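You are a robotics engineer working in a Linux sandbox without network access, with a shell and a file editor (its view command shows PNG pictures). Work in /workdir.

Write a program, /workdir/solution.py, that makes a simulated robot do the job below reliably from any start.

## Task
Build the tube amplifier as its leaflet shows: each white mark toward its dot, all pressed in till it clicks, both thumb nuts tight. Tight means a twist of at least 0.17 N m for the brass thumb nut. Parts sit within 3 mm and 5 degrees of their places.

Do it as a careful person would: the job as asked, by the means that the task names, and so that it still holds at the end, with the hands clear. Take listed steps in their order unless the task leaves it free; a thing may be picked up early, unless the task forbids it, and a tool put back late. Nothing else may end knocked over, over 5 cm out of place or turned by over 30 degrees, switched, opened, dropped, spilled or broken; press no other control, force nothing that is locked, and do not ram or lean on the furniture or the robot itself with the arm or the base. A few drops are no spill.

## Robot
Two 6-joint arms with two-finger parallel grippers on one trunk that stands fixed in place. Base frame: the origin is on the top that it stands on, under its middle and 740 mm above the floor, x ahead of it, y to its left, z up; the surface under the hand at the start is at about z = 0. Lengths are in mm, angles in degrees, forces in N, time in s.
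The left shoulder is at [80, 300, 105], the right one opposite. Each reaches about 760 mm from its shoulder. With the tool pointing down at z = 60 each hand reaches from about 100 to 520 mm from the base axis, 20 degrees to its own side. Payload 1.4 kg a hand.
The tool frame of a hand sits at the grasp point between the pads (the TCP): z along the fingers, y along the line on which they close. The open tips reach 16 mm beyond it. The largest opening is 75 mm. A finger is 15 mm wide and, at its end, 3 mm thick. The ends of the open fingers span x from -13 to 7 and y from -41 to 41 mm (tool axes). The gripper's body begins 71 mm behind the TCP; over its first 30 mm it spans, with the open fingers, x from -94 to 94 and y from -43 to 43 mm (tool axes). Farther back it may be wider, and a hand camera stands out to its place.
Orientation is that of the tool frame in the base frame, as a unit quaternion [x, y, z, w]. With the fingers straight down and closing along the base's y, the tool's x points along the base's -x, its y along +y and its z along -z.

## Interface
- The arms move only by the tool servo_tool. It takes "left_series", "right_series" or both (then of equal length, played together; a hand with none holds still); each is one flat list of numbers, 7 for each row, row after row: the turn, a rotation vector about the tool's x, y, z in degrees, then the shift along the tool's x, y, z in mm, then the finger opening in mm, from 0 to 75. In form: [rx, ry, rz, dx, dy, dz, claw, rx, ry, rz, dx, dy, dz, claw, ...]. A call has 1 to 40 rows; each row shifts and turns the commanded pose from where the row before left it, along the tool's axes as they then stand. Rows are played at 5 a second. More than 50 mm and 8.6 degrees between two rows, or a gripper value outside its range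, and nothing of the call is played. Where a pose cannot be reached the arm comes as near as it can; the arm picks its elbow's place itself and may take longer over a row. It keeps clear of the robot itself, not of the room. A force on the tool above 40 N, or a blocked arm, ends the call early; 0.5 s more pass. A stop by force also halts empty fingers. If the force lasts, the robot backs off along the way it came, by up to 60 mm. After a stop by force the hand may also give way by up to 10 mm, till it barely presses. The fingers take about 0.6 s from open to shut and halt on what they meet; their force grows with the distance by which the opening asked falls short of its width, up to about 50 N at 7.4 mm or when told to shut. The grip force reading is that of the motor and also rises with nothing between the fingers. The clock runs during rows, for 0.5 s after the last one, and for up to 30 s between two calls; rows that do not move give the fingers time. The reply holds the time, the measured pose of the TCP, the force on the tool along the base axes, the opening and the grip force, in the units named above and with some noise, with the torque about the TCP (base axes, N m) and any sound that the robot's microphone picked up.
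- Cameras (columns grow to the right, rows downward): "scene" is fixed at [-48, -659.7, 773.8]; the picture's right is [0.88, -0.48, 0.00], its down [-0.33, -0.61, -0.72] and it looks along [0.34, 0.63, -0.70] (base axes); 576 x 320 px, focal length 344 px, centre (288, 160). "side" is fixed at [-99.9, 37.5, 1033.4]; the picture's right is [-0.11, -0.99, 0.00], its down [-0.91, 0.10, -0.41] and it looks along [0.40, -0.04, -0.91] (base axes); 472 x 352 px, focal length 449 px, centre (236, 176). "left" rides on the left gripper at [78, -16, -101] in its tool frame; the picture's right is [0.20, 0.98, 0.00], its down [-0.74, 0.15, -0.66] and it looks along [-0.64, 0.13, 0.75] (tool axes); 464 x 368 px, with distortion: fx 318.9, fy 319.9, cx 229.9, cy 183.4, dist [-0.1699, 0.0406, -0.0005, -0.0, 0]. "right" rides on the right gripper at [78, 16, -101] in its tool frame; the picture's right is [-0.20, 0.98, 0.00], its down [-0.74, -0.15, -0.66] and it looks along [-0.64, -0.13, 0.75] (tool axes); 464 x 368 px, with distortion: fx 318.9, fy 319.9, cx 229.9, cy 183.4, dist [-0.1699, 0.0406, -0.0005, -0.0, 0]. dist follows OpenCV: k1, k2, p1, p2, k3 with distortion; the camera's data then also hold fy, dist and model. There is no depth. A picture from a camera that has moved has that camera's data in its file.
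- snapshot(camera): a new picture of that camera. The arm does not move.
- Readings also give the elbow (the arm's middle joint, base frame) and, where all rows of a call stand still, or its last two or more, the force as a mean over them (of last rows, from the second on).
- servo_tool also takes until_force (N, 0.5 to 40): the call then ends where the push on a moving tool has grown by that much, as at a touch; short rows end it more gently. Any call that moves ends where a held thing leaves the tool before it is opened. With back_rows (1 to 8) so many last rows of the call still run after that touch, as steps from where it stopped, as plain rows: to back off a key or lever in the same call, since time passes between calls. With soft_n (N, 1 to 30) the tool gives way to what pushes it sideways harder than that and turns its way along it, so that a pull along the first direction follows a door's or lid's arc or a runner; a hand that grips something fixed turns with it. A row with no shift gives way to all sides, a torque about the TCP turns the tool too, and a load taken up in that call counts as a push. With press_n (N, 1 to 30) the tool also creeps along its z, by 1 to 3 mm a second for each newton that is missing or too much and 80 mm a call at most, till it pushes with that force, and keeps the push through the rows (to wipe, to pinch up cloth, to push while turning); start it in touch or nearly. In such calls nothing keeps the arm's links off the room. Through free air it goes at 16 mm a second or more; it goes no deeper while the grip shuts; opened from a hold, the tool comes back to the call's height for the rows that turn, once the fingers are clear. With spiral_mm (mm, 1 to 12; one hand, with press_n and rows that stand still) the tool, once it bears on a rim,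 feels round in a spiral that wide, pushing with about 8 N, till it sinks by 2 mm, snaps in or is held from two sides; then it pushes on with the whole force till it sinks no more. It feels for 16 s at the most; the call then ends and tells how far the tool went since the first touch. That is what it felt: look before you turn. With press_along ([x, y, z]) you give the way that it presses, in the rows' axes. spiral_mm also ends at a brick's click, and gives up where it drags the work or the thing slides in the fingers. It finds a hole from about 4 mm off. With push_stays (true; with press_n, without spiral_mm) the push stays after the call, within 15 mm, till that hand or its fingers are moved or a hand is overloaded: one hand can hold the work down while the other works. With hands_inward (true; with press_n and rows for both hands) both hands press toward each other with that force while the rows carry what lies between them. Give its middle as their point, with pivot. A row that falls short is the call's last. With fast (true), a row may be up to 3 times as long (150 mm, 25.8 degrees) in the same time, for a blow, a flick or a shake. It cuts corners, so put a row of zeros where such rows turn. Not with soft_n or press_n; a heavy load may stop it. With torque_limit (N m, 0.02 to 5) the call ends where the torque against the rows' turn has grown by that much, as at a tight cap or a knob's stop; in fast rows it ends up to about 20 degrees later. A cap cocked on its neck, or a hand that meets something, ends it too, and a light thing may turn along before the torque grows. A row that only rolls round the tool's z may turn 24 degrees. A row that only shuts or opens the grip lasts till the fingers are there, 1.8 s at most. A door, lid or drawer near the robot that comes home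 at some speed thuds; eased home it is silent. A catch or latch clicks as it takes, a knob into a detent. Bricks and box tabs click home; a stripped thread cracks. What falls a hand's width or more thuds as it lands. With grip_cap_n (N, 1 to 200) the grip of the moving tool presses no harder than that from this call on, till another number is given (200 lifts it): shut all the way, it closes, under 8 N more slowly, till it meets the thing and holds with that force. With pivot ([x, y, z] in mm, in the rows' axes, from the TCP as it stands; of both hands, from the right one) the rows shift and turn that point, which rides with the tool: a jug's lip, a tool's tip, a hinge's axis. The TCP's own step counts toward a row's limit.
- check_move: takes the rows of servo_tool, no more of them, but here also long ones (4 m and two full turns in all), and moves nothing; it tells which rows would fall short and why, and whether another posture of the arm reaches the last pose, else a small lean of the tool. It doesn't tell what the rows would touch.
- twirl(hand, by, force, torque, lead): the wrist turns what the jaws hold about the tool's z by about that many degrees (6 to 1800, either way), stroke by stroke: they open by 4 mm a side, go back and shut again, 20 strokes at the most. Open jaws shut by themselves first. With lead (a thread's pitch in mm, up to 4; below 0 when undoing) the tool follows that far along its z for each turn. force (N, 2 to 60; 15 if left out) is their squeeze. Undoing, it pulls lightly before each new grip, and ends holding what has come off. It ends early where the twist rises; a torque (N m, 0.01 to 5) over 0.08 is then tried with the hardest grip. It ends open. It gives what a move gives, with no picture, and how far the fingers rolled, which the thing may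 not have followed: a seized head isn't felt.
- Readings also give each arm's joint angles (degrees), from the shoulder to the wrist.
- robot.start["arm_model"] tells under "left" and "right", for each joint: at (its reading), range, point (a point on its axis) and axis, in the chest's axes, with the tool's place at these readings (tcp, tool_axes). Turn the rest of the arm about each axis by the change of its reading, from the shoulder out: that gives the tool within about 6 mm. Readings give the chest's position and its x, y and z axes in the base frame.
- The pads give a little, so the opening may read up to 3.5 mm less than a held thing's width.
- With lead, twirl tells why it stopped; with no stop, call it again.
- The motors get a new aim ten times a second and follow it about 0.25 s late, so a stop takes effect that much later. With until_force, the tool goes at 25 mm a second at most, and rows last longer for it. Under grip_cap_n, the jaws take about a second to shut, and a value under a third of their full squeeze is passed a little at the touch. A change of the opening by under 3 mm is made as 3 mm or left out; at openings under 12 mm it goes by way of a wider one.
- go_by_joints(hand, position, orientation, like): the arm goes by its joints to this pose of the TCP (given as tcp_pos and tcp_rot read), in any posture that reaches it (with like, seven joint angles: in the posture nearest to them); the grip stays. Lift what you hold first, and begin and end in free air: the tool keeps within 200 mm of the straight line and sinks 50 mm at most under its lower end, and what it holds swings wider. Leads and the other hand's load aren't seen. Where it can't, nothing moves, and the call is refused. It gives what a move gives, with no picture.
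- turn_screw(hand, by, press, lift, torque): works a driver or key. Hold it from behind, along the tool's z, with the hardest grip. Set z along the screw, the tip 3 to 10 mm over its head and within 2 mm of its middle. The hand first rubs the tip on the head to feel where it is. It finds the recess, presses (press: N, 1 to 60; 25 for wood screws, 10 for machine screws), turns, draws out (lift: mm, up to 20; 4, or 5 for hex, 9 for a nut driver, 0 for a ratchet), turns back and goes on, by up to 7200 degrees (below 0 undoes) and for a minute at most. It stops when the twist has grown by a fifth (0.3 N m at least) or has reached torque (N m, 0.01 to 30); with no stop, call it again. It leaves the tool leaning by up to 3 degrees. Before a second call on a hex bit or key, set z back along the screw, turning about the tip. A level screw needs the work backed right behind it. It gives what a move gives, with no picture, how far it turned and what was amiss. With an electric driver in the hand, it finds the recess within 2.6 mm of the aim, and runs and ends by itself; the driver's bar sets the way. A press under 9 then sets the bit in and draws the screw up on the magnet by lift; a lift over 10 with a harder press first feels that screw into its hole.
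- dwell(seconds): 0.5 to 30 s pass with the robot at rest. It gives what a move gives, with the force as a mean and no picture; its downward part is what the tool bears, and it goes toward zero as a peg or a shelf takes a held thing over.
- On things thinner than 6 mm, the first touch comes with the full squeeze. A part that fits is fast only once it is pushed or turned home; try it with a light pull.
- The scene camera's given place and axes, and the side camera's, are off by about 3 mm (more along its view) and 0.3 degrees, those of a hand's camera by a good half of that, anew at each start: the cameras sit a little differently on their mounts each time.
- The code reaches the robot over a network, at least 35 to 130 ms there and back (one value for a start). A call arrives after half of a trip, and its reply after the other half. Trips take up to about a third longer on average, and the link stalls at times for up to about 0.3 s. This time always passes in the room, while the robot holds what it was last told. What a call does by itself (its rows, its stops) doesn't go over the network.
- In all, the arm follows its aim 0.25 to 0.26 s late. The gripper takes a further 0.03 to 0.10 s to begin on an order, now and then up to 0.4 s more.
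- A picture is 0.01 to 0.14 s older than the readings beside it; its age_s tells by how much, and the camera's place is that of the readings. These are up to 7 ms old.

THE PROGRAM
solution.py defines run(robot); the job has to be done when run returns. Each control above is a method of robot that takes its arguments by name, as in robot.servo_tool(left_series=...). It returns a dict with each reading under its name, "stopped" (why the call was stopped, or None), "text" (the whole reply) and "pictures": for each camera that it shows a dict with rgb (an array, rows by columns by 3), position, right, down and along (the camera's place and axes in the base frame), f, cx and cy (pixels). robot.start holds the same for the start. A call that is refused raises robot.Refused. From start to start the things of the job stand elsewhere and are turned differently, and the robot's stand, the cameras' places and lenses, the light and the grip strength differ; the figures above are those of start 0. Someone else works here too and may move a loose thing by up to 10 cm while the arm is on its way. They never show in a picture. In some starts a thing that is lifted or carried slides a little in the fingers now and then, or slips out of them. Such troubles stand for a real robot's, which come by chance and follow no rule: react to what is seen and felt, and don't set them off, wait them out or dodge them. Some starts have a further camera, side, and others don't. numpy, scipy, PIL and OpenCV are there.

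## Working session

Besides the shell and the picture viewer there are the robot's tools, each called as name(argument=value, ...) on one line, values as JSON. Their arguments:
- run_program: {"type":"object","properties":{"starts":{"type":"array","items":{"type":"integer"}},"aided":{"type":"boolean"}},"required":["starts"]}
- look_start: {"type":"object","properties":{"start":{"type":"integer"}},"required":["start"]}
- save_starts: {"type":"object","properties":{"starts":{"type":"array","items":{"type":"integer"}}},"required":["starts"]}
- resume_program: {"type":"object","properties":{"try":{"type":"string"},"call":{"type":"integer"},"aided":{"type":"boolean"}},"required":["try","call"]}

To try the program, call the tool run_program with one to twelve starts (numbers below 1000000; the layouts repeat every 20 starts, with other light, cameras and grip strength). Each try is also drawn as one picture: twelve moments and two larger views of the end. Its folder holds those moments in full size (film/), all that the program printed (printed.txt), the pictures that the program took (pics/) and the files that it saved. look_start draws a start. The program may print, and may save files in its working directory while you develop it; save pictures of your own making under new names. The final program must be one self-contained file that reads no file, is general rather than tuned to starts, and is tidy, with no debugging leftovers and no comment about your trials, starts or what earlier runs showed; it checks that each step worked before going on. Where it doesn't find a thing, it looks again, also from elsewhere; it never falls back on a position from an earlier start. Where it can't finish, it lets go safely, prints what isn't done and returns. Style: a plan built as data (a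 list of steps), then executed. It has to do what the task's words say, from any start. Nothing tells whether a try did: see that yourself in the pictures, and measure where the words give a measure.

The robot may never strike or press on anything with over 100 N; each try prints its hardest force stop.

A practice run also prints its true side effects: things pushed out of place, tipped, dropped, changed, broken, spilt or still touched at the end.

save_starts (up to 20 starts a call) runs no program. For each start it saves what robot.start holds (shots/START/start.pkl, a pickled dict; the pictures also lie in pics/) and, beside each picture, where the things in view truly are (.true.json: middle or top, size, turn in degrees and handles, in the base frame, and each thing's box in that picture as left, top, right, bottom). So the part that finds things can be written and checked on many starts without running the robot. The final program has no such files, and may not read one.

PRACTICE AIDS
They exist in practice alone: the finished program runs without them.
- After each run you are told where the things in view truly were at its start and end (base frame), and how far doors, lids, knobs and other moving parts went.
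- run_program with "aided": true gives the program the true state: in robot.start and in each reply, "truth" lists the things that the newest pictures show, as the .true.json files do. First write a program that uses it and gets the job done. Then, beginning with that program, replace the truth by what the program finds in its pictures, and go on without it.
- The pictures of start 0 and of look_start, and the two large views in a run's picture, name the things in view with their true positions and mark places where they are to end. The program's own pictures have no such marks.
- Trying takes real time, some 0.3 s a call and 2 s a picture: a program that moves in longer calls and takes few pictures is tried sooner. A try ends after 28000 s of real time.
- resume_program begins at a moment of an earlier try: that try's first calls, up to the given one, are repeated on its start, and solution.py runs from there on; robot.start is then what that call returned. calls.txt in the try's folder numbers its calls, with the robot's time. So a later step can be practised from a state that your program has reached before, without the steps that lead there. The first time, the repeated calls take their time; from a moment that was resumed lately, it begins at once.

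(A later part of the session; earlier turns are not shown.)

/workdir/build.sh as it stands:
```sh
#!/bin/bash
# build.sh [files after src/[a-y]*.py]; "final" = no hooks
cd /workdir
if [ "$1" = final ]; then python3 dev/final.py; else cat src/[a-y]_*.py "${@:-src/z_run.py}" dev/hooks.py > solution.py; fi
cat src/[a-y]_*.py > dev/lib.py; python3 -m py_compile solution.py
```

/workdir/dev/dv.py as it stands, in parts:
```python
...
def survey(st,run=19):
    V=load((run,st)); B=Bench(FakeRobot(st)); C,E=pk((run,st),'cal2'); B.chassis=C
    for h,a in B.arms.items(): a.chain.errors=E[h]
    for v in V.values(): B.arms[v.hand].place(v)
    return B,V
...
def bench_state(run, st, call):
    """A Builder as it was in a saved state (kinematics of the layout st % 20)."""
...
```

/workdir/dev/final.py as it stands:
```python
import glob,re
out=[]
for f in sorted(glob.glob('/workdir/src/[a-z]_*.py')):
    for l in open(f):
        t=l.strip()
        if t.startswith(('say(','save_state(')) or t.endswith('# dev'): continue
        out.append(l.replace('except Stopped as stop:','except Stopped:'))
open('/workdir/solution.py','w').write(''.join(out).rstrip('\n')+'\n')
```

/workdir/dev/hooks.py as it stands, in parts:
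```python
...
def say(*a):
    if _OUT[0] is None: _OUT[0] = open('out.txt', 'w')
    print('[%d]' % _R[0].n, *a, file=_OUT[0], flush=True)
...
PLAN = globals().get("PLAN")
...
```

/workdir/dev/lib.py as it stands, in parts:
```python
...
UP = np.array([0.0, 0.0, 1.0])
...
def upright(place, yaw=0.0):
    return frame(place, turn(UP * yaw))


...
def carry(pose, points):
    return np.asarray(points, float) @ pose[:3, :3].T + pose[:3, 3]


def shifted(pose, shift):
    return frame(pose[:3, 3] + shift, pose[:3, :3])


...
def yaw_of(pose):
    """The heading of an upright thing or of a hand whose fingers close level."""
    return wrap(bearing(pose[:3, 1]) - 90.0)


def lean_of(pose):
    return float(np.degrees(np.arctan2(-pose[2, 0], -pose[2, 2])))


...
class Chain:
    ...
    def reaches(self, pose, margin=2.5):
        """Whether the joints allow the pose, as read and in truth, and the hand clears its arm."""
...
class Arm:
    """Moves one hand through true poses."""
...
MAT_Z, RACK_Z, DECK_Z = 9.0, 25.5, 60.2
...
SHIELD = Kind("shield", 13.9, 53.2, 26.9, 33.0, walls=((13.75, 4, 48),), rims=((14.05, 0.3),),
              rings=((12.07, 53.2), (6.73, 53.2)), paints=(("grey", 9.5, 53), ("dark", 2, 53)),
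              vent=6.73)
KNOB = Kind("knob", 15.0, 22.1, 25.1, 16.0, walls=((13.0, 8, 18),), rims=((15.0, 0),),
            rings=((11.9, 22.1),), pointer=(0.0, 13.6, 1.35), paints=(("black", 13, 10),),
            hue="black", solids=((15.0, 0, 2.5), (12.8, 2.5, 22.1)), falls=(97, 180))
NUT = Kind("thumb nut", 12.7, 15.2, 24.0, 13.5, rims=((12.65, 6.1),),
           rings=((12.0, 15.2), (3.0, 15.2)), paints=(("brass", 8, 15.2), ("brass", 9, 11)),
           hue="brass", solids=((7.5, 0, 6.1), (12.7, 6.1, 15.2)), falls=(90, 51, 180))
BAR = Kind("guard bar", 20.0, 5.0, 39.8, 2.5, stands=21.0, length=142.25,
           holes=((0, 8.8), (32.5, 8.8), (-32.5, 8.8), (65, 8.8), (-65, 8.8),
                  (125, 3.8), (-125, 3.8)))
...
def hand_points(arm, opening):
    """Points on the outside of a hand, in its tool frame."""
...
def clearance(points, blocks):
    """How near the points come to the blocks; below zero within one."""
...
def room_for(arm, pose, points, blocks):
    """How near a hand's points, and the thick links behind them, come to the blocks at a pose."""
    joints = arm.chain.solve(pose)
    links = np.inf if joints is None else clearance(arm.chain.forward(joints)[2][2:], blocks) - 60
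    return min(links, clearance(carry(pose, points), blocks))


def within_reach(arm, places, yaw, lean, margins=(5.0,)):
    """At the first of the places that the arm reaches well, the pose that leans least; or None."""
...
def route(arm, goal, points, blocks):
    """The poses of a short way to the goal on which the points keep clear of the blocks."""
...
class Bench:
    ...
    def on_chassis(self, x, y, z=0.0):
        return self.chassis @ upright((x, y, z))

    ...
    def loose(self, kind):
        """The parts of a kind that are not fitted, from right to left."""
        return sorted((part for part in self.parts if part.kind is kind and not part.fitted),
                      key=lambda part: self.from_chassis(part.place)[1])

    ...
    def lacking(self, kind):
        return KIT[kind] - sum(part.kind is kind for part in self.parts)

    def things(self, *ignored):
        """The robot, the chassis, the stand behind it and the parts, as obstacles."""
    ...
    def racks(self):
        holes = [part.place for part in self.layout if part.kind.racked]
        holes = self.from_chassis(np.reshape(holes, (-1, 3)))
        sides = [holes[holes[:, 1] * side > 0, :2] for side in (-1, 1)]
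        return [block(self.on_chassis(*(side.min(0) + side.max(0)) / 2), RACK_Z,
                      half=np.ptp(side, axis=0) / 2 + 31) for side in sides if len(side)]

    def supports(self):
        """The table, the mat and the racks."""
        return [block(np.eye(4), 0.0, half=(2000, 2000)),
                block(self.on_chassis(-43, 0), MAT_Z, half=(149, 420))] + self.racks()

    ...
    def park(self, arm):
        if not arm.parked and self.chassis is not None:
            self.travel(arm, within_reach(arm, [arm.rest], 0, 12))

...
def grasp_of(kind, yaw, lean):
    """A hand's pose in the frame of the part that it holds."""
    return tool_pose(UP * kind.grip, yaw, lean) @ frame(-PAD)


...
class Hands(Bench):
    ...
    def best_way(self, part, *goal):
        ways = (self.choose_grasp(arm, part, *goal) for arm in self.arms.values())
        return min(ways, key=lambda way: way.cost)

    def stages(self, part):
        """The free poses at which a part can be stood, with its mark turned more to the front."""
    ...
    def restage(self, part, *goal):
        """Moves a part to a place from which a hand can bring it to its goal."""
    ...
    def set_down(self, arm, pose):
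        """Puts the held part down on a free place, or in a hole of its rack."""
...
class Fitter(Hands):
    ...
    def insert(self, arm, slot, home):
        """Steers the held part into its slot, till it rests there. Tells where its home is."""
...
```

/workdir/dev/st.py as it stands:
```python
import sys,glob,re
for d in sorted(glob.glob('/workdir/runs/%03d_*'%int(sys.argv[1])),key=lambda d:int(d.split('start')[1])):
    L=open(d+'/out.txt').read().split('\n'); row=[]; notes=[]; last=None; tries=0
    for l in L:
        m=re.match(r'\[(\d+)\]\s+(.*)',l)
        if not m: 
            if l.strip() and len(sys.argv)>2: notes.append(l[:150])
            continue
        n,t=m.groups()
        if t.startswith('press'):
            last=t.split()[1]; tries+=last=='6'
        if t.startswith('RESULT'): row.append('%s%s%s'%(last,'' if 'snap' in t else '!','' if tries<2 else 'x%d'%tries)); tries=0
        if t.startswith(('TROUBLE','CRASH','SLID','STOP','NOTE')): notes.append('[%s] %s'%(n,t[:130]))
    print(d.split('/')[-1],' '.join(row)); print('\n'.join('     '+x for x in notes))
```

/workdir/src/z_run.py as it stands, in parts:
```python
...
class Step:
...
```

```bash
cd /workdir && timeout 560 ./p <<'E'
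B=bench_state(54,269,907); B.shunned=[]
B.parts=[p for p in B.parts if p.fitted or p.kind is BAR]
a=B.arms['left']
def ok(kind,place,yaws,leans,a=a):
    blocks=B.things()+B.racks(); n=0
    for lean in leans:
        for yaw in yaws:
            h=upright(place,0)@grasp_of(kind,yaw,lean)
            if a.chain.reaches(h,4) and a.chain.reaches(shifted(h,UP*35)) and room_for(a,h,hand_points(a,kind.width+16),blocks)>5 and clearance(carry(h,hand_points(a,kind.width+16)),B.supports())>1:
                return True
    return False
for kind in (SHIELD,NUT):
    print(kind.name); print('    '+''.join('%4d'%y for y in range(460,139,-20)))
    for x in range(240,109,-15):
        row=''
        for y in range(460,139,-20):
            pl=(x,y,9.)
            row+='   '+('o' if ok(kind,pl,range(-90,91,15),range(6,46,8)) else 'w' if ok(kind,pl,range(-135,136,15),range(0,-37,-8)) else '.')
        print('%4d'%x+row,flush=True)
E
```

```text
shield
     460 440 420 400 380 360 340 320 300 280 260 240 220 200 180 160 140
 240   o   o   o   o   o   o   o   o   o   o   o   o   o   o   o   o   .
 225   o   o   o   o   o   o   o   o   o   o   o   o   o   o   o   o   o
 210   o   o   o   o   o   o   o   o   o   o   o   o   o   o   o   o   o
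 195   o   o   o   o   o   o   o   o   o   o   o   o   o   o   o   o   o
 180   o   o   o   o   o   o   w   w   w   w   w   o   o   o   o   o   o
 165   o   o   o   o   o   w   w   .   .   .   w   w   o   o   o   o   o
 150   o   o   o   o   w   w   .   .   .   .   .   w   w   o   o   o   o
 135   o   o   o   w   w   .   .   .   .   .   .   .   w   o   o   o   o
 120   o   o   o   w   .   .   .   .   .   .   .   .   w   w   o   o   o
thumb nut
     460 440 420 400 380 360 340 320 300 280 260 240 220 200 180 160 140
 240   o   o   o   o   o   o   o   o   o   o   o   o   o   o   o   .   .
 225   o   o   o   o   o   o   o   o   o   o   o   o   o   o   o   .   .
 210   o   o   o   o   o   o   o   o   o   o   o   o   o   o   o   w   .
 195   o   o   o   o   o   o   o   o   o   o   o   o   o   o   o   o   .
 180   o   o   o   o   o   o   w   w   w   w   w   o   o   o   o   o   .
 165   o   o   o   o   o   w   w   .   .   .   w   w   o   o   o   o   o
 150   o   o   o   o   w   w   .   .   .   .   .   w   w   o   o   o   o
 135   o   o   o   w   w   .   .   .   .   .   .   .   w   o   o   o   o
 120   o   o   o   w   .   .   .   .   .   .   .   .   .   w   o   o   o
```

```bash
cd /workdir && ./p <<'E'
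sub('h_hands','''        """Moves a part to a place from which a hand can bring it to its goal."""
        for stage in self.stages(part):
            way, pose = self.best_way(part, stage, 30), part.pose
''','''        """Moves a part to a place from which a hand can bring it to its goal.

        Close to the foot of an arm, it takes a hand that leans back.
        """
        for least_lean, stage in itertools.product((6, -30), self.stages(part)):
            way, pose = self.best_way(part, stage, 30, least_lean), part.pose
''')
sub('h_hands','''                if aside < 99:
''','''                if aside < 99 and (costs is takes or np.isfinite(takes).any()):
''')
sub('g_bench','''    def survey(self):
        """Looks over the bench, from one side after the other, while any part is lacking."""
        for _ in range(3):
''','''    def survey(self, rounds=3):
        """Looks over the bench, from one side after the other, while any part is lacking."""
        for _ in range(rounds):
''')
sub('g_bench','''            self.missed.pop()
        self.survey()
''','''            self.missed.pop()
        self.survey(1)
''')
sub('z_run','ATTEMPTS = 10','ATTEMPTS = 12')
E
./build.sh; ./p <<'E'
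B=bench_state(54,269,907); B.shunned=[]
p=B.loose(SHIELD)[0]; slot=[s for s in B.slots if s.kind is SHIELD][-1]
a=B.arms['left']
class Done(Exception): pass
def pick(way):
    print(way.arm.name, way.cost, yaw_of(p.pose@way.grasp), lean_of(way.grasp), way.goal[:3,3], yaw_of(way.goal@way.grasp))
    over=lambda r: shifted(p.pose,UP*r)@way.grasp
    for start,goal in ((within_reach(a,[a.rest],0,12),over(35)),(over(21),shifted(way.goal,UP*20)@way.grasp)):
        Arm.pose=property(lambda s:start)
        try: print([(q[:3,3].round().tolist(),round(yaw_of(q)),round(lean_of(q))) for q in route(a,goal,hand_points(a,51),B.blocks(*([p] if goal[0,3]>190 else [])))])
        except Trouble as e: print(e)
    raise Done
B.pick=pick
for pl in ((176,318),(180,300),(180,280),(180,260),(165,345),(165,255),(150,370),(150,230)):
    p.pose=upright((*pl,9)); t=time.time(); print(pl)
    try: B.restage(p,B.on_chassis(*slot.place,slot.seat),60,6)
    except (Done,Trouble) as e: print('  ',e,round(time.time()-t))
E
```

```text
(176, 318)
left 15.14066880658346 61.478301934912736 -10.0 [116.64  29.28   0.  ] 21.478301934912736
[([177.0, 320.0, 120.0], 61, -10), ([177.0, 320.0, 85.0], 61, -10)]
[([177.0, 320.0, 141.0], 61, 8), ([119.0, 30.0, 61.0], 21, -10)]
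    15
(180, 300)
left 12.841581100804614 51.478301934912736 -6.000000000000001 [116.64  29.28   0.  ] 31.478301934912736
[([181.0, 301.0, 85.0], 51, -6)]
[([181.0, 301.0, 141.0], 51, 6), ([118.0, 30.0, 61.0], 31, -6)]
    16
(180, 280)
left 12.560331100804614 41.478301934912736 -6.000000000000001 [116.64  29.28   0.  ] 31.478301934912736
[([181.0, 281.0, 85.0], 41, -6)]
[([181.0, 281.0, 106.0], 41, -6), ([118.0, 30.0, 61.0], 31, -6)]
    16
(180, 260)
left 5.3646885640567135 21.478301934912736 6.000000000000001 [116.64  29.28   0.  ] -68.52169806508726
[([180.0, 260.0, 85.0], 21, 6)]
[([180.0, 260.0, 106.0], 21, 6), ([250.0, 100.0, 170.0], -23, 12), ([117.0, 29.0, 61.0], -69, 6)]
    11
(165, 345)
left 18.08018571129108 81.47830193491274 -14.0 [116.64  29.28   0.  ] 21.478301934912736
[([165.0, 348.0, 120.0], 81, -11), ([165.0, 348.0, 85.0], 81, -14)]
[([165.0, 348.0, 106.0], 81, -14), ([250.0, 200.0, 170.0], -14, 12), ([119.0, 30.0, 61.0], 21, -14)]
    15
(165, 255)
left 14.14066880658346 21.478301934912736 -10.0 [116.64  29.28   0.  ] 21.478301934912736
[([167.0, 256.0, 85.0], 21, -10)]
[([167.0, 256.0, 106.0], 21, -10), ([119.0, 30.0, 61.0], 21, -10)]
    15
(150, 370)
   there is no way to hold the shield 12
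(150, 230)
left 14.04691880658346 11.478301934912736 -10.0 [116.64  29.28   0.  ] 21.478301934912736
[([152.0, 230.0, 85.0], 11, -10)]
[([152.0, 230.0, 106.0], 11, -10), ([119.0, 30.0, 61.0], 21, -10)]
    15
```

```bash
cd /workdir && cat >> dev/hooks.py <<'E'
if _ST // 100 == 59 and PLAN:      # put parts close to an arm's foot
    def _displace(kind, side, place):
        def act(b):
            part = b.loose(kind)[-1 if side > 0 else 0]
            if kind is SHIELD: part = [p for p in b.loose(kind) if p.rank == (2 if side > 0 else 0)][0]
            old = part.pose; way = b.best_way(part, upright((*place, MAT_Z), yaw_of(old) - 40 * side * kind.marked * -1), 30, -30)
            if not way.arm: return say('NOTE cannot displace', kind.name, place)
            b.pick(way); b.set_down(way.arm, way.goal); b.park(way.arm); say('NOTE displaced', kind.name, part.place); part.pose = old
        return Step('displace', act)
    _P = [(178, 300), (176, 320), (170, 345), (170, 258)]; _k = (_ST % 20 - 9) + 2 * (_ST % 100 // 20)
    for _name, _st in (('fit the left shield', _displace(SHIELD, 1, _P[_k % 4])), ('fit the left knob', _displace(KNOB, 1, _P[(_k + 1) % 4])), ('fit the right thumb nut', _displace(NUT, -1, (184, -290 - 8 * _k)))):
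        PLAN.insert([p.name for p in PLAN].index(_name), _st)
E
./build.sh
```

```text
(no output)
```

run_program(starts=[5909,5910,5929,5930,5817,5818,5819,273,274,275], aided=true)

```text
start 5909: the program ran to its end; ended at 1897 s after 1170 calls; force stops 0; side effects: none; picture: runs/055_start5909/film.png
truly, at the start (base frame, mm): amplifier chassis middle [346.0, -14.0, 97.0], turned -89.0 degrees; guard bar middle [194.0, -18.0, 24.0], turned -89.0 degrees; output transformer middle [401.0, 365.0, 47.0], turned -72.0 degrees; can capacitor middle [403.0, 290.0, 49.0], turned -86.0 degrees; red-based power tube middle [405.0, 215.0, 58.0], turned -100.0 degrees; control knob middle [247.0, 361.0, 20.0], turned -114.0 degrees; output transformer middle [419.0, -316.0, 47.0], turned -67.0 degrees; can capacitor middle [421.0, -391.0, 49.0], turned -81.0 degrees; red-based power tube middle [417.0, -241.0, 58.0], turned -95.0 degrees; control knob middle [266.0, -394.0, 20.0], turned -109.0 degrees; black-based rectifier tube middle [342.0, -243.0, 64.0], turned -62.0 degrees; small tube middle [330.0, 213.0, 37.0], turned -76.0 degrees; tube shield middle [248.0, 286.0, 36.0], turned -90.0 degrees; small tube middle [328.0, 288.0, 37.0], turned -104.0 degrees; tube shield middle [264.0, -319.0, 36.0], turned -118.0 degrees; small tube middle [344.0, -317.0, 37.0], turned -71.0 degrees
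truly, at the end (base frame, mm): amplifier chassis middle [346.0, -15.0, 97.0], turned -89.0 degrees; guard bar middle [348.0, -14.0, 176.0], turned -89.0 degrees; output transformer middle [405.0, 102.0, 96.0], turned -88.0 degrees; can capacitor middle [407.0, 27.0, 98.0], turned -89.0 degrees; red-based power tube middle [346.0, 51.0, 107.0], turned -89.0 degrees; control knob middle [281.0, 109.0, 72.0], turned -90.0 degrees; output transformer middle [411.0, -128.0, 96.0], turned -89.0 degrees; can capacitor middle [409.0, -53.0, 98.0], turned -87.0 degrees; red-based power tube middle [350.0, -79.0, 107.0], turned -89.0 degrees; control knob middle [287.0, -141.0, 72.0], turned -90.0 degrees; black-based rectifier tube middle [348.0, -14.0, 113.0], turned -90.0 degrees; small tube middle [286.0, -16.0, 88.0], turned -75.0 degrees; tube shield middle [285.0, 40.0, 93.0], turned -148.0 degrees; small tube middle [285.0, 40.0, 88.0], turned -94.0 degrees; tube shield middle [286.0, -16.0, 93.0], turned -88.0 degrees; small tube middle [287.0, -72.0, 88.0], turned -70.0 degrees
fit the rectifier tube: a small tube is not where it was
fit the right shield: the shield is not where it was
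fit the left shield: the shield is not where it was
fit the left knob: the knob is not where it was
fit the right thumb nut: a thumb nut is not where it was

start 5910: the program ran to its end; ended at 1867 s after 1152 calls; force stops 0; side effects: none; picture: runs/055_start5910/film.png
truly, at the start (base frame, mm): amplifier chassis middle [341.0, -14.0, 97.0], turned -87.0 degrees; guard bar middle [190.0, -22.0, 24.0], turned -87.0 degrees; output transformer middle [385.0, 367.0, 47.0], turned -70.0 degrees; can capacitor middle [389.0, 292.0, 49.0], turned -84.0 degrees; red-based power tube middle [393.0, 217.0, 58.0], turned -98.0 degrees; control knob middle [230.0, 358.0, 20.0], turned -112.0 degrees; output transformer middle [423.0, -313.0, 47.0], turned -65.0 degrees; can capacitor middle [428.0, -388.0, 49.0], turned -79.0 degrees; red-based power tube middle [419.0, -238.0, 58.0], turned -93.0 degrees; control knob middle [273.0, -396.0, 20.0], turned -107.0 degrees; black-based rectifier tube middle [344.0, -242.0, 64.0], turned -60.0 degrees; small tube middle [319.0, 213.0, 37.0], turned -74.0 degrees; tube shield middle [234.0, 284.0, 36.0], turned -88.0 degrees; small tube middle [314.0, 288.0, 37.0], turned -102.0 degrees; tube shield middle [269.0, -321.0, 36.0], turned -116.0 degrees; small tube middle [348.0, -317.0, 37.0], turned -69.0 degrees
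truly, at the end (base frame, mm): amplifier chassis middle [341.0, -14.0, 97.0], turned -87.0 degrees; guard bar middle [344.0, -14.0, 176.0], turned -87.0 degrees; output transformer middle [397.0, 104.0, 96.0], turned -86.0 degrees; can capacitor middle [401.0, 29.0, 98.0], turned -87.0 degrees; red-based power tube middle [340.0, 51.0, 107.0], turned -86.0 degrees; control knob middle [273.0, 107.0, 72.0], turned -88.0 degrees; output transformer middle [410.0, -126.0, 96.0], turned -87.0 degrees; can capacitor middle [406.0, -51.0, 98.0], turned -85.0 degrees; red-based power tube middle [347.0, -79.0, 107.0], turned -87.0 degrees; control knob middle [287.0, -142.0, 72.0], turned -86.0 degrees; black-based rectifier tube middle [343.0, -14.0, 113.0], turned -87.0 degrees; small tube middle [282.0, -17.0, 88.0], turned -73.0 degrees; tube shield middle [278.0, 38.0, 93.0], turned 41.0 degrees; small tube middle [278.0, 38.0, 88.0], turned -92.0 degrees; tube shield middle [282.0, -17.0, 93.0], turned -125.0 degrees; small tube middle [285.0, -73.0, 88.0], turned -79.0 degrees
fit the left shield: the shield is not where it was
fit the left knob: the knob is not where it was
fit the right thumb nut: the thumb nut is not where it was

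start 5929: the program ran to its end; ended at 936 s after 404 calls; force stops 0; side effects: none; picture: runs/055_start5929/film.png
truly, at the start (base frame, mm): amplifier chassis middle [346.0, -14.0, 97.0], turned -89.0 degrees; guard bar middle [194.0, -18.0, 24.0], turned -89.0 degrees; output transformer middle [401.0, 365.0, 47.0], turned -72.0 degrees; can capacitor middle [403.0, 290.0, 49.0], turned -86.0 degrees; red-based power tube middle [405.0, 215.0, 58.0], turned -100.0 degrees; control knob middle [247.0, 361.0, 20.0], turned -114.0 degrees; output transformer middle [419.0, -316.0, 47.0], turned -67.0 degrees; can capacitor middle [421.0, -391.0, 49.0], turned -81.0 degrees; red-based power tube middle [417.0, -241.0, 58.0], turned -95.0 degrees; control knob middle [266.0, -394.0, 20.0], turned -109.0 degrees; black-based rectifier tube middle [342.0, -243.0, 64.0], turned -62.0 degrees; small tube middle [330.0, 213.0, 37.0], turned -76.0 degrees; tube shield middle [248.0, 286.0, 36.0], turned -90.0 degrees; small tube middle [328.0, 288.0, 37.0], turned -104.0 degrees; tube shield middle [264.0, -319.0, 36.0], turned -118.0 degrees; small tube middle [344.0, -317.0, 37.0], turned -71.0 degrees
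truly, at the end (base frame, mm): amplifier chassis middle [346.0, -14.0, 97.0], turned -89.0 degrees; guard bar middle [194.0, -18.0, 24.0], turned -89.0 degrees; output transformer middle [405.0, 102.0, 96.0], turned -88.0 degrees; can capacitor middle [407.0, 27.0, 98.0], turned -89.0 degrees; red-based power tube middle [346.0, 51.0, 107.0], turned -89.0 degrees; control knob middle [247.0, 361.0, 20.0], turned -114.0 degrees; output transformer middle [411.0, -128.0, 96.0], turned -89.0 degrees; can capacitor middle [408.0, -53.0, 98.0], turned -87.0 degrees; red-based power tube middle [350.0, -79.0, 107.0], turned -89.0 degrees; control knob middle [266.0, -394.0, 20.0], turned -109.0 degrees; black-based rectifier tube middle [348.0, -14.0, 113.0], turned -89.0 degrees; small tube middle [287.0, -72.0, 88.0], turned -85.0 degrees; tube shield middle [248.0, 286.0, 36.0], turned -90.0 degrees; small tube middle [285.0, 40.0, 88.0], turned -94.0 degrees; tube shield middle [264.0, -319.0, 36.0], turned -118.0 degrees; small tube middle [344.0, -317.0, 37.0], turned -71.0 degrees
fit the rectifier tube: a small tube is not where it was
fit the middle small tube: there is no way to hold the small tube
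fit the middle small tube: there is no way to hold the small tube
fit the middle small tube: there is no way to hold the small tube
fit the middle small tube: there is no way to hold the small tube
fit the middle small tube: there is no way to hold the small tube
fit the middle small tube: there is no way to hold the small tube
fit the middle small tube: there is no way to hold the small tube
fit the middle small tube: there is no way to hold the small tube
fit the middle small tube: there is no way to hold the small tube
fit the middle small tube: there is no way to hold the small tube
fit the middle small tube: there is no way to hold the small tube
fit the middle small tube: there is no way to hold the small tube
not done: fit the middle small tube
not done: fit the right shield
not done: fit the middle shield
not done: displace
not done: fit the left shield
not done: fit the right knob
not done: displace
not done: fit the left knob
not done: fit the guard bar
not done: displace
not done: fit the right thumb nut
not done: fit the left thumb nut

start 5930: the program ran to its end; ended at 1799 s after 1078 calls; force stops 0; side effects: none; picture: runs/055_start5930/film.png
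truly, at the start (base frame, mm): amplifier chassis middle [341.0, -14.0, 97.0], turned -87.0 degrees; guard bar middle [190.0, -22.0, 24.0], turned -87.0 degrees; output transformer middle [385.0, 367.0, 47.0], turned -70.0 degrees; can capacitor middle [389.0, 292.0, 49.0], turned -84.0 degrees; red-based power tube middle [393.0, 217.0, 58.0], turned -98.0 degrees; control knob middle [230.0, 358.0, 20.0], turned -112.0 degrees; output transformer middle [423.0, -313.0, 47.0], turned -65.0 degrees; can capacitor middle [428.0, -388.0, 49.0], turned -79.0 degrees; red-based power tube middle [419.0, -238.0, 58.0], turned -93.0 degrees; control knob middle [273.0, -396.0, 20.0], turned -107.0 degrees; black-based rectifier tube middle [344.0, -242.0, 64.0], turned -60.0 degrees; small tube middle [319.0, 213.0, 37.0], turned -74.0 degrees; tube shield middle [234.0, 284.0, 36.0], turned -88.0 degrees; small tube middle [314.0, 288.0, 37.0], turned -102.0 degrees; tube shield middle [269.0, -321.0, 36.0], turned -116.0 degrees; small tube middle [348.0, -317.0, 37.0], turned -69.0 degrees
truly, at the end (base frame, mm): amplifier chassis middle [341.0, -14.0, 97.0], turned -87.0 degrees; guard bar middle [343.0, -13.0, 176.0], turned -86.0 degrees; output transformer middle [396.0, 104.0, 96.0], turned -86.0 degrees; can capacitor middle [401.0, 29.0, 98.0], turned -87.0 degrees; red-based power tube middle [339.0, 51.0, 107.0], turned -87.0 degrees; control knob middle [272.0, 107.0, 72.0], turned -87.0 degrees; output transformer middle [410.0, -125.0, 96.0], turned -87.0 degrees; can capacitor middle [406.0, -51.0, 98.0], turned -86.0 degrees; red-based power tube middle [347.0, -79.0, 107.0], turned -87.0 degrees; control knob middle [286.0, -143.0, 72.0], turned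 -87.0 degrees; black-based rectifier tube middle [343.0, -14.0, 113.0], turned -87.0 degrees; small tube middle [281.0, -18.0, 88.0], turned -73.0 degrees; tube shield middle [278.0, 38.0, 93.0], turned -57.0 degrees; small tube middle [278.0, 38.0, 88.0], turned -92.0 degrees; tube shield middle [281.0, -18.0, 93.0], turned -106.0 degrees; small tube middle [284.0, -74.0, 88.0], turned -79.0 degrees
fit the left shield: the shield is not where it was
fit the left knob: the knob is not where it was
fit the right thumb nut: the thumb nut is not where it was

start 5817: the program ran to its end; ended at 1733 s after 1069 calls; force stops 0; side effects: none; picture: runs/055_start5817/film.png
truly, at the start (base frame, mm): amplifier chassis middle [355.0, -30.0, 97.0], turned -90.0 degrees; guard bar middle [203.0, -30.0, 24.0], turned -90.0 degrees; output transformer middle [420.0, 348.0, 47.0], turned -73.0 degrees; can capacitor middle [420.0, 273.0, 49.0], turned -87.0 degrees; red-based power tube middle [420.0, 198.0, 58.0], turned -101.0 degrees; control knob middle [265.0, 348.0, 20.0], turned -115.0 degrees; output transformer middle [420.0, -333.0, 47.0], turned -68.0 degrees; can capacitor middle [420.0, -408.0, 49.0], turned -82.0 degrees; red-based power tube middle [420.0, -258.0, 58.0], turned -96.0 degrees; control knob middle [265.0, -408.0, 20.0], turned -110.0 degrees; black-based rectifier tube middle [345.0, -258.0, 64.0], turned -63.0 degrees; small tube middle [345.0, 198.0, 37.0], turned -77.0 degrees; tube shield middle [265.0, 273.0, 36.0], turned -91.0 degrees; small tube middle [345.0, 273.0, 37.0], turned -105.0 degrees; tube shield middle [265.0, -333.0, 36.0], turned -119.0 degrees; small tube middle [345.0, -333.0, 37.0],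 turned -72.0 degrees
truly, at the end (base frame, mm): amplifier chassis middle [356.0, -30.0, 97.0], turned -90.0 degrees; guard bar middle [358.0, -30.0, 176.0], turned -90.0 degrees; output transformer middle [417.0, 85.0, 96.0], turned -89.0 degrees; can capacitor middle [418.0, 10.0, 99.0], turned -90.0 degrees; red-based power tube middle [358.0, 35.0, 107.0], turned -90.0 degrees; control knob middle [293.0, 95.0, 72.0], turned -91.0 degrees; output transformer middle [418.0, -145.0, 96.0], turned -91.0 degrees; can capacitor middle [418.0, -70.0, 98.0], turned -89.0 degrees; red-based power tube middle [358.0, -95.0, 107.0], turned -89.0 degrees; control knob middle [294.0, -155.0, 72.0], turned -90.0 degrees; black-based rectifier tube middle [358.0, -30.0, 113.0], turned -90.0 degrees; small tube middle [296.0, -30.0, 88.0], turned -76.0 degrees; tube shield middle [296.0, 26.0, 93.0], turned -80.0 degrees; small tube middle [296.0, 26.0, 88.0], turned -95.0 degrees; tube shield middle [296.0, -30.0, 93.0], turned -98.0 degrees; small tube middle [296.0, -86.0, 88.0], turned -83.0 degrees
fit the right shield: this shield does not click there

start 5818: the program ran to its end; ended at 1753 s after 1118 calls; force stops 0; side effects: none; picture: runs/055_start5818/film.png
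truly, at the start (base frame, mm): amplifier chassis middle [355.0, -30.0, 97.0], turned -90.0 degrees; guard bar middle [203.0, -30.0, 24.0], turned -90.0 degrees; output transformer middle [420.0, 348.0, 47.0], turned -73.0 degrees; can capacitor middle [420.0, 273.0, 49.0], turned -87.0 degrees; red-based power tube middle [420.0, 198.0, 58.0], turned -101.0 degrees; control knob middle [265.0, 348.0, 20.0], turned -115.0 degrees; output transformer middle [420.0, -333.0, 47.0], turned -68.0 degrees; can capacitor middle [420.0, -408.0, 49.0], turned -82.0 degrees; red-based power tube middle [420.0, -258.0, 58.0], turned -96.0 degrees; control knob middle [265.0, -408.0, 20.0], turned -110.0 degrees; black-based rectifier tube middle [345.0, -258.0, 64.0], turned -63.0 degrees; small tube middle [345.0, 198.0, 37.0], turned -77.0 degrees; tube shield middle [265.0, 273.0, 36.0], turned -91.0 degrees; small tube middle [345.0, 273.0, 37.0], turned -105.0 degrees; tube shield middle [265.0, -333.0, 36.0], turned -119.0 degrees; small tube middle [345.0, -333.0, 37.0], turned -72.0 degrees
truly, at the end (base frame, mm): amplifier chassis middle [355.0, -30.0, 97.0], turned -90.0 degrees; guard bar middle [358.0, -30.0, 176.0], turned -90.0 degrees; output transformer middle [417.0, 85.0, 96.0], turned -89.0 degrees; can capacitor middle [418.0, 10.0, 98.0], turned -90.0 degrees; red-based power tube middle [357.0, 35.0, 107.0], turned -91.0 degrees; control knob middle [293.0, 95.0, 72.0], turned -91.0 degrees; output transformer middle [417.0, -145.0, 96.0], turned -90.0 degrees; can capacitor middle [417.0, -70.0, 98.0], turned -90.0 degrees; red-based power tube middle [357.0, -95.0, 107.0], turned -89.0 degrees; control knob middle [293.0, -155.0, 72.0], turned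 -90.0 degrees; black-based rectifier tube middle [357.0, -30.0, 113.0], turned -90.0 degrees; small tube middle [295.0, -30.0, 88.0], turned -77.0 degrees; tube shield middle [295.0, 26.0, 93.0], turned -20.0 degrees; small tube middle [295.0, 26.0, 88.0], turned -95.0 degrees; tube shield middle [295.0, -30.0, 93.0], turned -139.0 degrees; small tube middle [295.0, -86.0, 88.0], turned -83.0 degrees
fit the right shield: a shield is not where it was
fit the right shield: this shield does not click there
fit the middle shield: this shield does not click there
fit the left thumb nut: the left hand has no room to turn the nut

start 5819: the program ran to its end; ended at 1845 s after 1193 calls; force stops 0; side effects: none; picture: runs/055_start5819/film.png
truly, at the start (base frame, mm): amplifier chassis middle [355.0, -30.0, 97.0], turned -90.0 degrees; guard bar middle [203.0, -30.0, 24.0], turned -90.0 degrees; output transformer middle [420.0, 348.0, 47.0], turned -73.0 degrees; can capacitor middle [420.0, 273.0, 49.0], turned -87.0 degrees; red-based power tube middle [420.0, 198.0, 58.0], turned -101.0 degrees; control knob middle [265.0, 348.0, 20.0], turned -115.0 degrees; output transformer middle [420.0, -333.0, 47.0], turned -68.0 degrees; can capacitor middle [420.0, -408.0, 49.0], turned -82.0 degrees; red-based power tube middle [420.0, -258.0, 58.0], turned -96.0 degrees; control knob middle [265.0, -408.0, 20.0], turned -110.0 degrees; black-based rectifier tube middle [345.0, -258.0, 64.0], turned -63.0 degrees; small tube middle [345.0, 198.0, 37.0], turned -77.0 degrees; tube shield middle [265.0, 273.0, 36.0], turned -91.0 degrees; small tube middle [345.0, 273.0, 37.0], turned -105.0 degrees; tube shield middle [265.0, -333.0, 36.0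], turned -119.0 degrees; small tube middle [345.0, -333.0, 37.0], turned -72.0 degrees
truly, at the end (base frame, mm): amplifier chassis middle [355.0, -30.0, 97.0], turned -90.0 degrees; guard bar middle [358.0, -30.0, 176.0], turned -90.0 degrees; output transformer middle [417.0, 85.0, 96.0], turned -89.0 degrees; can capacitor middle [417.0, 10.0, 98.0], turned -90.0 degrees; red-based power tube middle [357.0, 35.0, 107.0], turned -89.0 degrees; output transformer middle [417.0, -145.0, 96.0], turned -90.0 degrees; can capacitor middle [418.0, -70.0, 98.0], turned -90.0 degrees; red-based power tube middle [357.0, -95.0, 107.0], turned -90.0 degrees; control knob middle [293.0, -155.0, 72.0], turned -89.0 degrees; black-based rectifier tube middle [357.0, -30.0, 113.0], turned -91.0 degrees; small tube middle [295.0, -30.0, 88.0], turned -76.0 degrees; tube shield middle [295.0, 26.0, 93.0], turned -92.0 degrees; small tube middle [295.0, 26.0, 88.0], turned -96.0 degrees; tube shield middle [295.0, -30.0, 93.0], turned -139.0 degrees; small tube middle [295.0, -86.0, 88.0], turned -82.0 degrees; tube shield middle [295.0, -86.0, 93.0], turned -67.0 degrees
fit the left shield: this shield does not click there
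fit the left shield: this shield does not click there
fit the middle shield: this shield does not click there

start 273: the program ran to its end; ended at 1628 s after 1023 calls; force stops 0; side effects: none; picture: runs/055_start273/film.png
truly, at the start (base frame, mm): amplifier chassis middle [358.0, -45.0, 97.0], turned -92.0 degrees; guard bar middle [206.0, -41.0, 24.0], turned -92.0 degrees; output transformer middle [433.0, 331.0, 47.0], turned -75.0 degrees; can capacitor middle [431.0, 256.0, 49.0], turned -89.0 degrees; red-based power tube middle [429.0, 181.0, 58.0], turned -103.0 degrees; control knob middle [278.0, 335.0, 20.0], turned -117.0 degrees; output transformer middle [415.0, -350.0, 47.0], turned -70.0 degrees; can capacitor middle [413.0, -425.0, 49.0], turned -84.0 degrees; red-based power tube middle [417.0, -275.0, 58.0], turned -98.0 degrees; control knob middle [258.0, -421.0, 20.0], turned -112.0 degrees; black-based rectifier tube middle [342.0, -273.0, 64.0], turned -65.0 degrees; small tube middle [354.0, 183.0, 37.0], turned -79.0 degrees; tube shield middle [276.0, 260.0, 36.0], turned -93.0 degrees; small tube middle [356.0, 258.0, 37.0], turned -107.0 degrees; tube shield middle [260.0, -346.0, 36.0], turned -121.0 degrees; small tube middle [340.0, -348.0, 37.0], turned -74.0 degrees
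truly, at the end (base frame, mm): amplifier chassis middle [358.0, -45.0, 97.0], turned -92.0 degrees; guard bar middle [361.0, -44.0, 176.0], turned -91.0 degrees; output transformer middle [423.0, 68.0, 96.0], turned -91.0 degrees; can capacitor middle [422.0, -7.0, 99.0], turned -92.0 degrees; red-based power tube middle [362.0, 20.0, 107.0], turned -92.0 degrees; control knob middle [300.0, 82.0, 72.0], turned -92.0 degrees; output transformer middle [417.0, -162.0, 96.0], turned -91.0 degrees; can capacitor middle [420.0, -87.0, 98.0], turned -91.0 degrees; red-based power tube middle [359.0, -110.0, 107.0], turned -91.0 degrees; control knob middle [293.0, -168.0, 72.0], turned -91.0 degrees; black-based rectifier tube middle [360.0, -45.0, 113.0], turned -92.0 degrees; small tube middle [298.0, -43.0, 88.0], turned -78.0 degrees; tube shield middle [300.0, 12.0, 93.0], turned -82.0 degrees; small tube middle [300.0, 12.0, 88.0], turned -97.0 degrees; tube shield middle [298.0, -43.0, 93.0], turned -128.0 degrees; small tube middle [297.0, -99.0, 88.0], turned -85.0 degrees
fit the left thumb nut: the thumb nut is not where it was

start 274: the program ran to its end; ended at 1563 s after 955 calls; force stops 0; side effects: none; picture: runs/055_start274/film.png
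truly, at the start (base frame, mm): amplifier chassis middle [355.0, -30.0, 97.0], turned -90.0 degrees; guard bar middle [203.0, -30.0, 24.0], turned -90.0 degrees; output transformer middle [420.0, 348.0, 47.0], turned -73.0 degrees; can capacitor middle [420.0, 273.0, 49.0], turned -87.0 degrees; red-based power tube middle [420.0, 198.0, 58.0], turned -101.0 degrees; control knob middle [265.0, 348.0, 20.0], turned -115.0 degrees; output transformer middle [420.0, -333.0, 47.0], turned -68.0 degrees; can capacitor middle [420.0, -408.0, 49.0], turned -82.0 degrees; red-based power tube middle [420.0, -258.0, 58.0], turned -96.0 degrees; control knob middle [265.0, -408.0, 20.0], turned -110.0 degrees; black-based rectifier tube middle [345.0, -258.0, 64.0], turned -63.0 degrees; small tube middle [345.0, 198.0, 37.0], turned -77.0 degrees; tube shield middle [265.0, 273.0, 36.0], turned -91.0 degrees; small tube middle [345.0, 273.0, 37.0], turned -105.0 degrees; tube shield middle [265.0, -333.0, 36.0], turned -119.0 degrees; small tube middle [345.0, -333.0, 37.0], turned -72.0 degrees
truly, at the end (base frame, mm): amplifier chassis middle [356.0, -30.0, 97.0], turned -90.0 degrees; guard bar middle [359.0, -31.0, 176.0], turned -90.0 degrees; output transformer middle [418.0, 85.0, 96.0], turned -90.0 degrees; can capacitor middle [418.0, 10.0, 99.0], turned -90.0 degrees; red-based power tube middle [358.0, 35.0, 107.0], turned -90.0 degrees; control knob middle [294.0, 95.0, 72.0], turned -92.0 degrees; output transformer middle [417.0, -145.0, 96.0], turned -90.0 degrees; can capacitor middle [418.0, -70.0, 98.0], turned -90.0 degrees; red-based power tube middle [357.0, -95.0, 107.0], turned -90.0 degrees; control knob middle [293.0, -155.0, 72.0], turned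 -88.0 degrees; black-based rectifier tube middle [358.0, -30.0, 113.0], turned -91.0 degrees; small tube middle [296.0, -30.0, 88.0], turned -77.0 degrees; tube shield middle [296.0, 26.0, 93.0], turned -81.0 degrees; small tube middle [296.0, 26.0, 88.0], turned -96.0 degrees; tube shield middle [296.0, -30.0, 93.0], turned -139.0 degrees; small tube middle [296.0, -86.0, 88.0], turned -82.0 degrees
fit the left thumb nut: the thumb nut is not where it was

start 275: the program ran to its end; ended at 1527 s after 955 calls; force stops 0; side effects: none; picture: runs/055_start275/film.png
truly, at the start (base frame, mm): amplifier chassis middle [355.0, -30.0, 97.0], turned -90.0 degrees; guard bar middle [203.0, -30.0, 24.0], turned -90.0 degrees; output transformer middle [420.0, 348.0, 47.0], turned -73.0 degrees; can capacitor middle [420.0, 273.0, 49.0], turned -87.0 degrees; red-based power tube middle [420.0, 198.0, 58.0], turned -101.0 degrees; control knob middle [265.0, 348.0, 20.0], turned -115.0 degrees; output transformer middle [420.0, -333.0, 47.0], turned -68.0 degrees; can capacitor middle [420.0, -408.0, 49.0], turned -82.0 degrees; red-based power tube middle [420.0, -258.0, 58.0], turned -96.0 degrees; control knob middle [265.0, -408.0, 20.0], turned -110.0 degrees; black-based rectifier tube middle [345.0, -258.0, 64.0], turned -63.0 degrees; small tube middle [345.0, 198.0, 37.0], turned -77.0 degrees; tube shield middle [265.0, 273.0, 36.0], turned -91.0 degrees; small tube middle [345.0, 273.0, 37.0], turned -105.0 degrees; tube shield middle [265.0, -333.0, 36.0], turned -119.0 degrees; small tube middle [345.0, -333.0, 37.0], turned -72.0 degrees
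truly, at the end (base frame, mm): amplifier chassis middle [355.0, -30.0, 97.0], turned -90.0 degrees; guard bar middle [358.0, -29.0, 176.0], turned -90.0 degrees; output transformer middle [417.0, 85.0, 96.0], turned -90.0 degrees; can capacitor middle [418.0, 10.0, 98.0], turned -90.0 degrees; red-based power tube middle [357.0, 35.0, 107.0], turned -90.0 degrees; control knob middle [293.0, 95.0, 72.0], turned -90.0 degrees; output transformer middle [417.0, -145.0, 96.0], turned -90.0 degrees; can capacitor middle [417.0, -70.0, 98.0], turned -90.0 degrees; red-based power tube middle [357.0, -95.0, 107.0], turned -90.0 degrees; control knob middle [293.0, -155.0, 72.0], turned -90.0 degrees; black-based rectifier tube middle [357.0, -30.0, 113.0], turned -91.0 degrees; small tube middle [295.0, -30.0, 88.0], turned -76.0 degrees; tube shield middle [295.0, 26.0, 93.0], turned -90.0 degrees; small tube middle [295.0, 26.0, 88.0], turned -95.0 degrees; tube shield middle [295.0, -30.0, 93.0], turned -139.0 degrees; small tube middle [295.0, -86.0, 88.0], turned -82.0 degrees
```

```bash
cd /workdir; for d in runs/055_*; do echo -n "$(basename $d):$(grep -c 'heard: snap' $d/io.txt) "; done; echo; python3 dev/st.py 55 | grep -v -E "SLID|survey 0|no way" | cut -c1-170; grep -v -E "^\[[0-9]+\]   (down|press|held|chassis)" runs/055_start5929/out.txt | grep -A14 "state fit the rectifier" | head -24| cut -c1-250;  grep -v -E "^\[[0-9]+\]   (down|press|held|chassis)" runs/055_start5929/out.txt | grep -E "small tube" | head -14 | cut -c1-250
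```

```text
055_start273:15 055_start274:15 055_start275:15 055_start5817:15 055_start5818:15 055_start5819:15 055_start5909:15 055_start5910:15 055_start5929:9 055_start5930:15 
055_start273 26 26 22 18 18 22 26 18 18x4 18 18 18 18x2 26 22 22! 22!
     [880] TROUBLE fit the left thumb nut the thumb nut is not where it was
     [896] NOTE fallen thumb nut 3 [([229.0, 12.0, 17.0], 13, 0, 0.9), ([230.0, 11.0, 13.0], 64, 2, 1.43), ([230.0, 11.0, 19.0], -131, 179, -
     [896] NOTE gathered thumb nut [210.1 -41.8   9. ] 0 [229.1  12.    9.3]
055_start274 22 26 18 22 18 22 14 18 18 10 18 18 22 26 18 18! 18!
     [783] TROUBLE fit the left thumb nut the thumb nut is not where it was
     [797] NOTE fallen thumb nut 3 [([261.0, -263.0, 18.0], 158, 0, 0.74), ([265.0, -264.0, 12.0], -114, 3, 1.43), ([265.0, -263.0, 18.0], 50
     [797] NOTE gathered thumb nut [ 205.7 -259.9    9.6] 0 [ 261.2 -263.3   10.2]
055_start275 18 26 26 18 22 22 14 18 18 18 22 26 26 18 22 22! 22!
055_start5817 22 22 22 18 18 18 26 18x2 18 14x2 30! 18x2 18x2 22 22 26 26! 26!
     [474] TROUBLE fit the right shield this shield does not click there
055_start5818 22 26 18 18 26 18 18 18 18 18 30! 22x2 30! 18 22 22 26 26! 26!
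     [397] TROUBLE fit the right shield a shield is not where it was
     [405] NOTE gathered shield [265.2 198.3   8.7] 0 [229.1 241.7   9.5]
     [457] TROUBLE fit the right shield this shield does not click there
     [581] TROUBLE fit the middle shield this shield does not click there
     [967] TROUBLE fit the left thumb nut the left hand has no room to turn the nut
055_start5819 26 26 18 22 18 14 22 18 14 18 30! 30! 26 30!x3 18x2 22 22 18 18! 18!
     [447] TROUBLE fit the left shield this shield does not click there
     [510] TROUBLE fit the left shield this shield does not click there
     [657] TROUBLE fit the middle shield this shield does not click there
055_start5909 22 26 26 22 22 22 14 18 18 18 22x2 22x2 18x2 22x2 18 18! 18!
     [241] TROUBLE fit the rectifier tube a small tube is not where it was
     [247] NOTE gathered small tube [ 343.6 -317.6    9.9] 0 [ 342.8 -317.9    9.3]
     [424] TROUBLE fit the right shield the shield is not where it was
     [432] NOTE gathered shield [251.4 210.9   9.3] 0 [215.4 158.8   9.2]
     [584] NOTE displaced shield [178. 300.   9.]
     [586] TROUBLE fit the left shield the shield is not where it was
     [594] NOTE gathered shield [249.5 285.4   9.3] 0 [178.9 300.4   8.4]
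     [751] NOTE displaced knob [176. 320.   9.]
     [753] TROUBLE fit the left knob the knob is not where it was
     [767] NOTE fallen knob 3 [([176.0, 320.0, 21.0], 147, 0, 0.34), ([176.0, 321.0, 20.0], 58, 1, 1.02), ([175.0, 320.0, 16.0], -52, 178, 0.
     [767] NOTE gathered knob [248.2 361.5   9.3] 0 [176.2 320.2   9.8]
     [886] NOTE displaced thumb nut [ 184. -290.    9.]
     [888] TROUBLE fit the right thumb nut a thumb nut is not where it was
     [902] NOTE fallen thumb nut 3 [([185.0, -292.0, 18.0], 155, 0, 1.0), ([186.0, -292.0, 11.0], -41, 0, 1.35), ([185.0, -292.0, 18.0], 163,
     [902] NOTE gathered thumb nut [ 201.6 -247.    10.1] 0 [ 184.7 -291.5   10.2]
055_start5910 18 22 22 22 22 22 14 18 18x2 18 18 22 22x6 18 18 18! 18!
     [530] NOTE displaced shield [176. 320.   9.]
     [532] TROUBLE fit the left shield the shield is not where it was
     [540] NOTE gathered shield [236.  282.9   9.2] 0 [175.7 318.6   9.7]
     [736] NOTE displaced knob [170. 345.   9.]
     [738] TROUBLE fit the left knob the knob is not where it was
     [752] NOTE fallen knob 3 [([170.0, 344.0, 21.0], 109, 0, 0.74), ([170.0, 344.0, 20.0], 66, 1, 1.02), ([169.0, 345.0, 13.0], 75, 177, 0.0
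     [752] NOTE gathered knob [232.3 358.1   9.2] 0 [170.  343.8   9.6]
     [871] NOTE displaced thumb nut [ 184. -298.    9.]
     [873] TROUBLE fit the right thumb nut the thumb nut is not where it was
     [887] NOTE fallen thumb nut 3 [([185.0, -299.0, 17.0], 130, 0, 0.43), ([187.0, -300.0, 10.0], -109, 0, 1.37), ([185.0, -299.0, 17.0], 12
     [887] NOTE gathered thumb nut [ 264.3 -248.2    9.3] 0 [ 185.3 -299.2    9.6]
055_start5929 26 22 26 18 18 18 22 18 18
     [234] TROUBLE fit the rectifier tube a small tube is not where it was
     [240] NOTE gathered small tube [ 343.4 -317.7    9.5] 0 [ 349.3 -319.4   -0.2]
055_start5930 26 26 18 18 18 14 22 18 18 18 18 22 22 26 22 22! 22!
     [524] NOTE displaced shield [170. 258.   9.]
     [526] TROUBLE fit the left shield the shield is not where it was
     [534] NOTE gathered shield [234.4 283.3   8.7] 0 [170.6 258.5   8.6]
     [662] NOTE displaced knob [178. 300.   9.]
     [664] TROUBLE fit the left knob the knob is not where it was
     [678] NOTE fallen knob 3 [([177.0, 302.0, 21.0], -131, 0, 0.35), ([178.0, 302.0, 19.0], 30, 2, 1.07), ([178.0, 302.0, 11.0], -167, 164, 
     [678] NOTE gathered knob [229.9 357.6   9.7] 0 [176.9 301.6   9.9]
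     [799] NOTE displaced thumb nut [ 184. -314.    9.]
     [801] TROUBLE fit the right thumb nut the thumb nut is not where it was
     [815] NOTE fallen thumb nut 3 [([184.0, -316.0, 18.0], 140, 0, 0.96), ([187.0, -316.0, 10.0], -178, 4, 1.34), ([184.0, -316.0, 18.0], 13
     [815] NOTE gathered thumb nut [ 204.7 -250.9    9.8] 0 [ 184.3 -316.4   10. ]
[231] == state fit the rectifier tube
[231] rectifier tube right 1.7 yaw 19 -8 lean 14 [ 341.7 -242.3   25.7]
[234]   seen 234 0.87
[234] TROUBLE fit the rectifier tube a small tube is not where it was
[234] == state trouble
[240]   stock small tube [([349.0, -319.0, 28.0], 0, 0.6)]
[240] NOTE gathered small tube [ 343.4 -317.7    9.5] 0 [ 349.3 -319.4   -0.2]
[240] == state fit the rectifier tube
[240] rectifier tube right 5.4 yaw 29 2 lean 14 [ 341.6 -241.3   25.1]
[242]   seen 242 0.93
[244]   seen 244 0.92
[246]   at [ 0.5 -0.7 -0.3  0.   0.   0. ] [-0.2 -0.4 -0.3  0.  -0.3  0.1]
[249] == state picked
[271] RESULT rectifier tube ['heard: snap'] 0
[273] == state fit the right power tube
[273] power tube right 5.8 yaw -15 -8 lean 14 [ 416.6 -239.9   25.8]
[275]   seen 275 0.89
[277]   seen 277 0.97
[279]   at [-0.4 -0.8 -0.1  0.2  0.1  0.8] [-0.3  0.3  0.7 -0.1 -0.2 -0.1]
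[282] == state picked
[304] RESULT right power tube ['heard: snap'] 0
[306] == state fit the right small tube
[57]   stock small tube [([328.0, 288.0, 37.0], 0, 1.96), ([331.0, 214.0, 37.0], 0, 1.69), ([343.0, -318.0, 37.0], 0, 1.46), ([318.0, 274.0, 37.0], 0, 0.36)]
[234] TROUBLE fit the rectifier tube a small tube is not where it was
[240]   stock small tube [([349.0, -319.0, 28.0], 0, 0.6)]
[240] NOTE gathered small tube [ 343.4 -317.7    9.5] 0 [ 349.3 -319.4   -0.2]
[306] == state fit the right small tube
[306] small tube left 8.5 yaw 2 -8 lean 22 [330.8 213.6   9. ]
[338] RESULT right small tube ['heard: snap'] 1
[340] == state fit the left small tube
[340] small tube left 7.0 yaw 2 12 lean 22 [327.9 288.4   9.4]
[375] RESULT left small tube ['heard: snap'] 2
[377] == state fit the middle small tube
[377] TROUBLE fit the middle small tube there is no way to hold the small tube
[381] == state fit the middle small tube
[381] TROUBLE fit the middle small tube there is no way to hold the small tube
```

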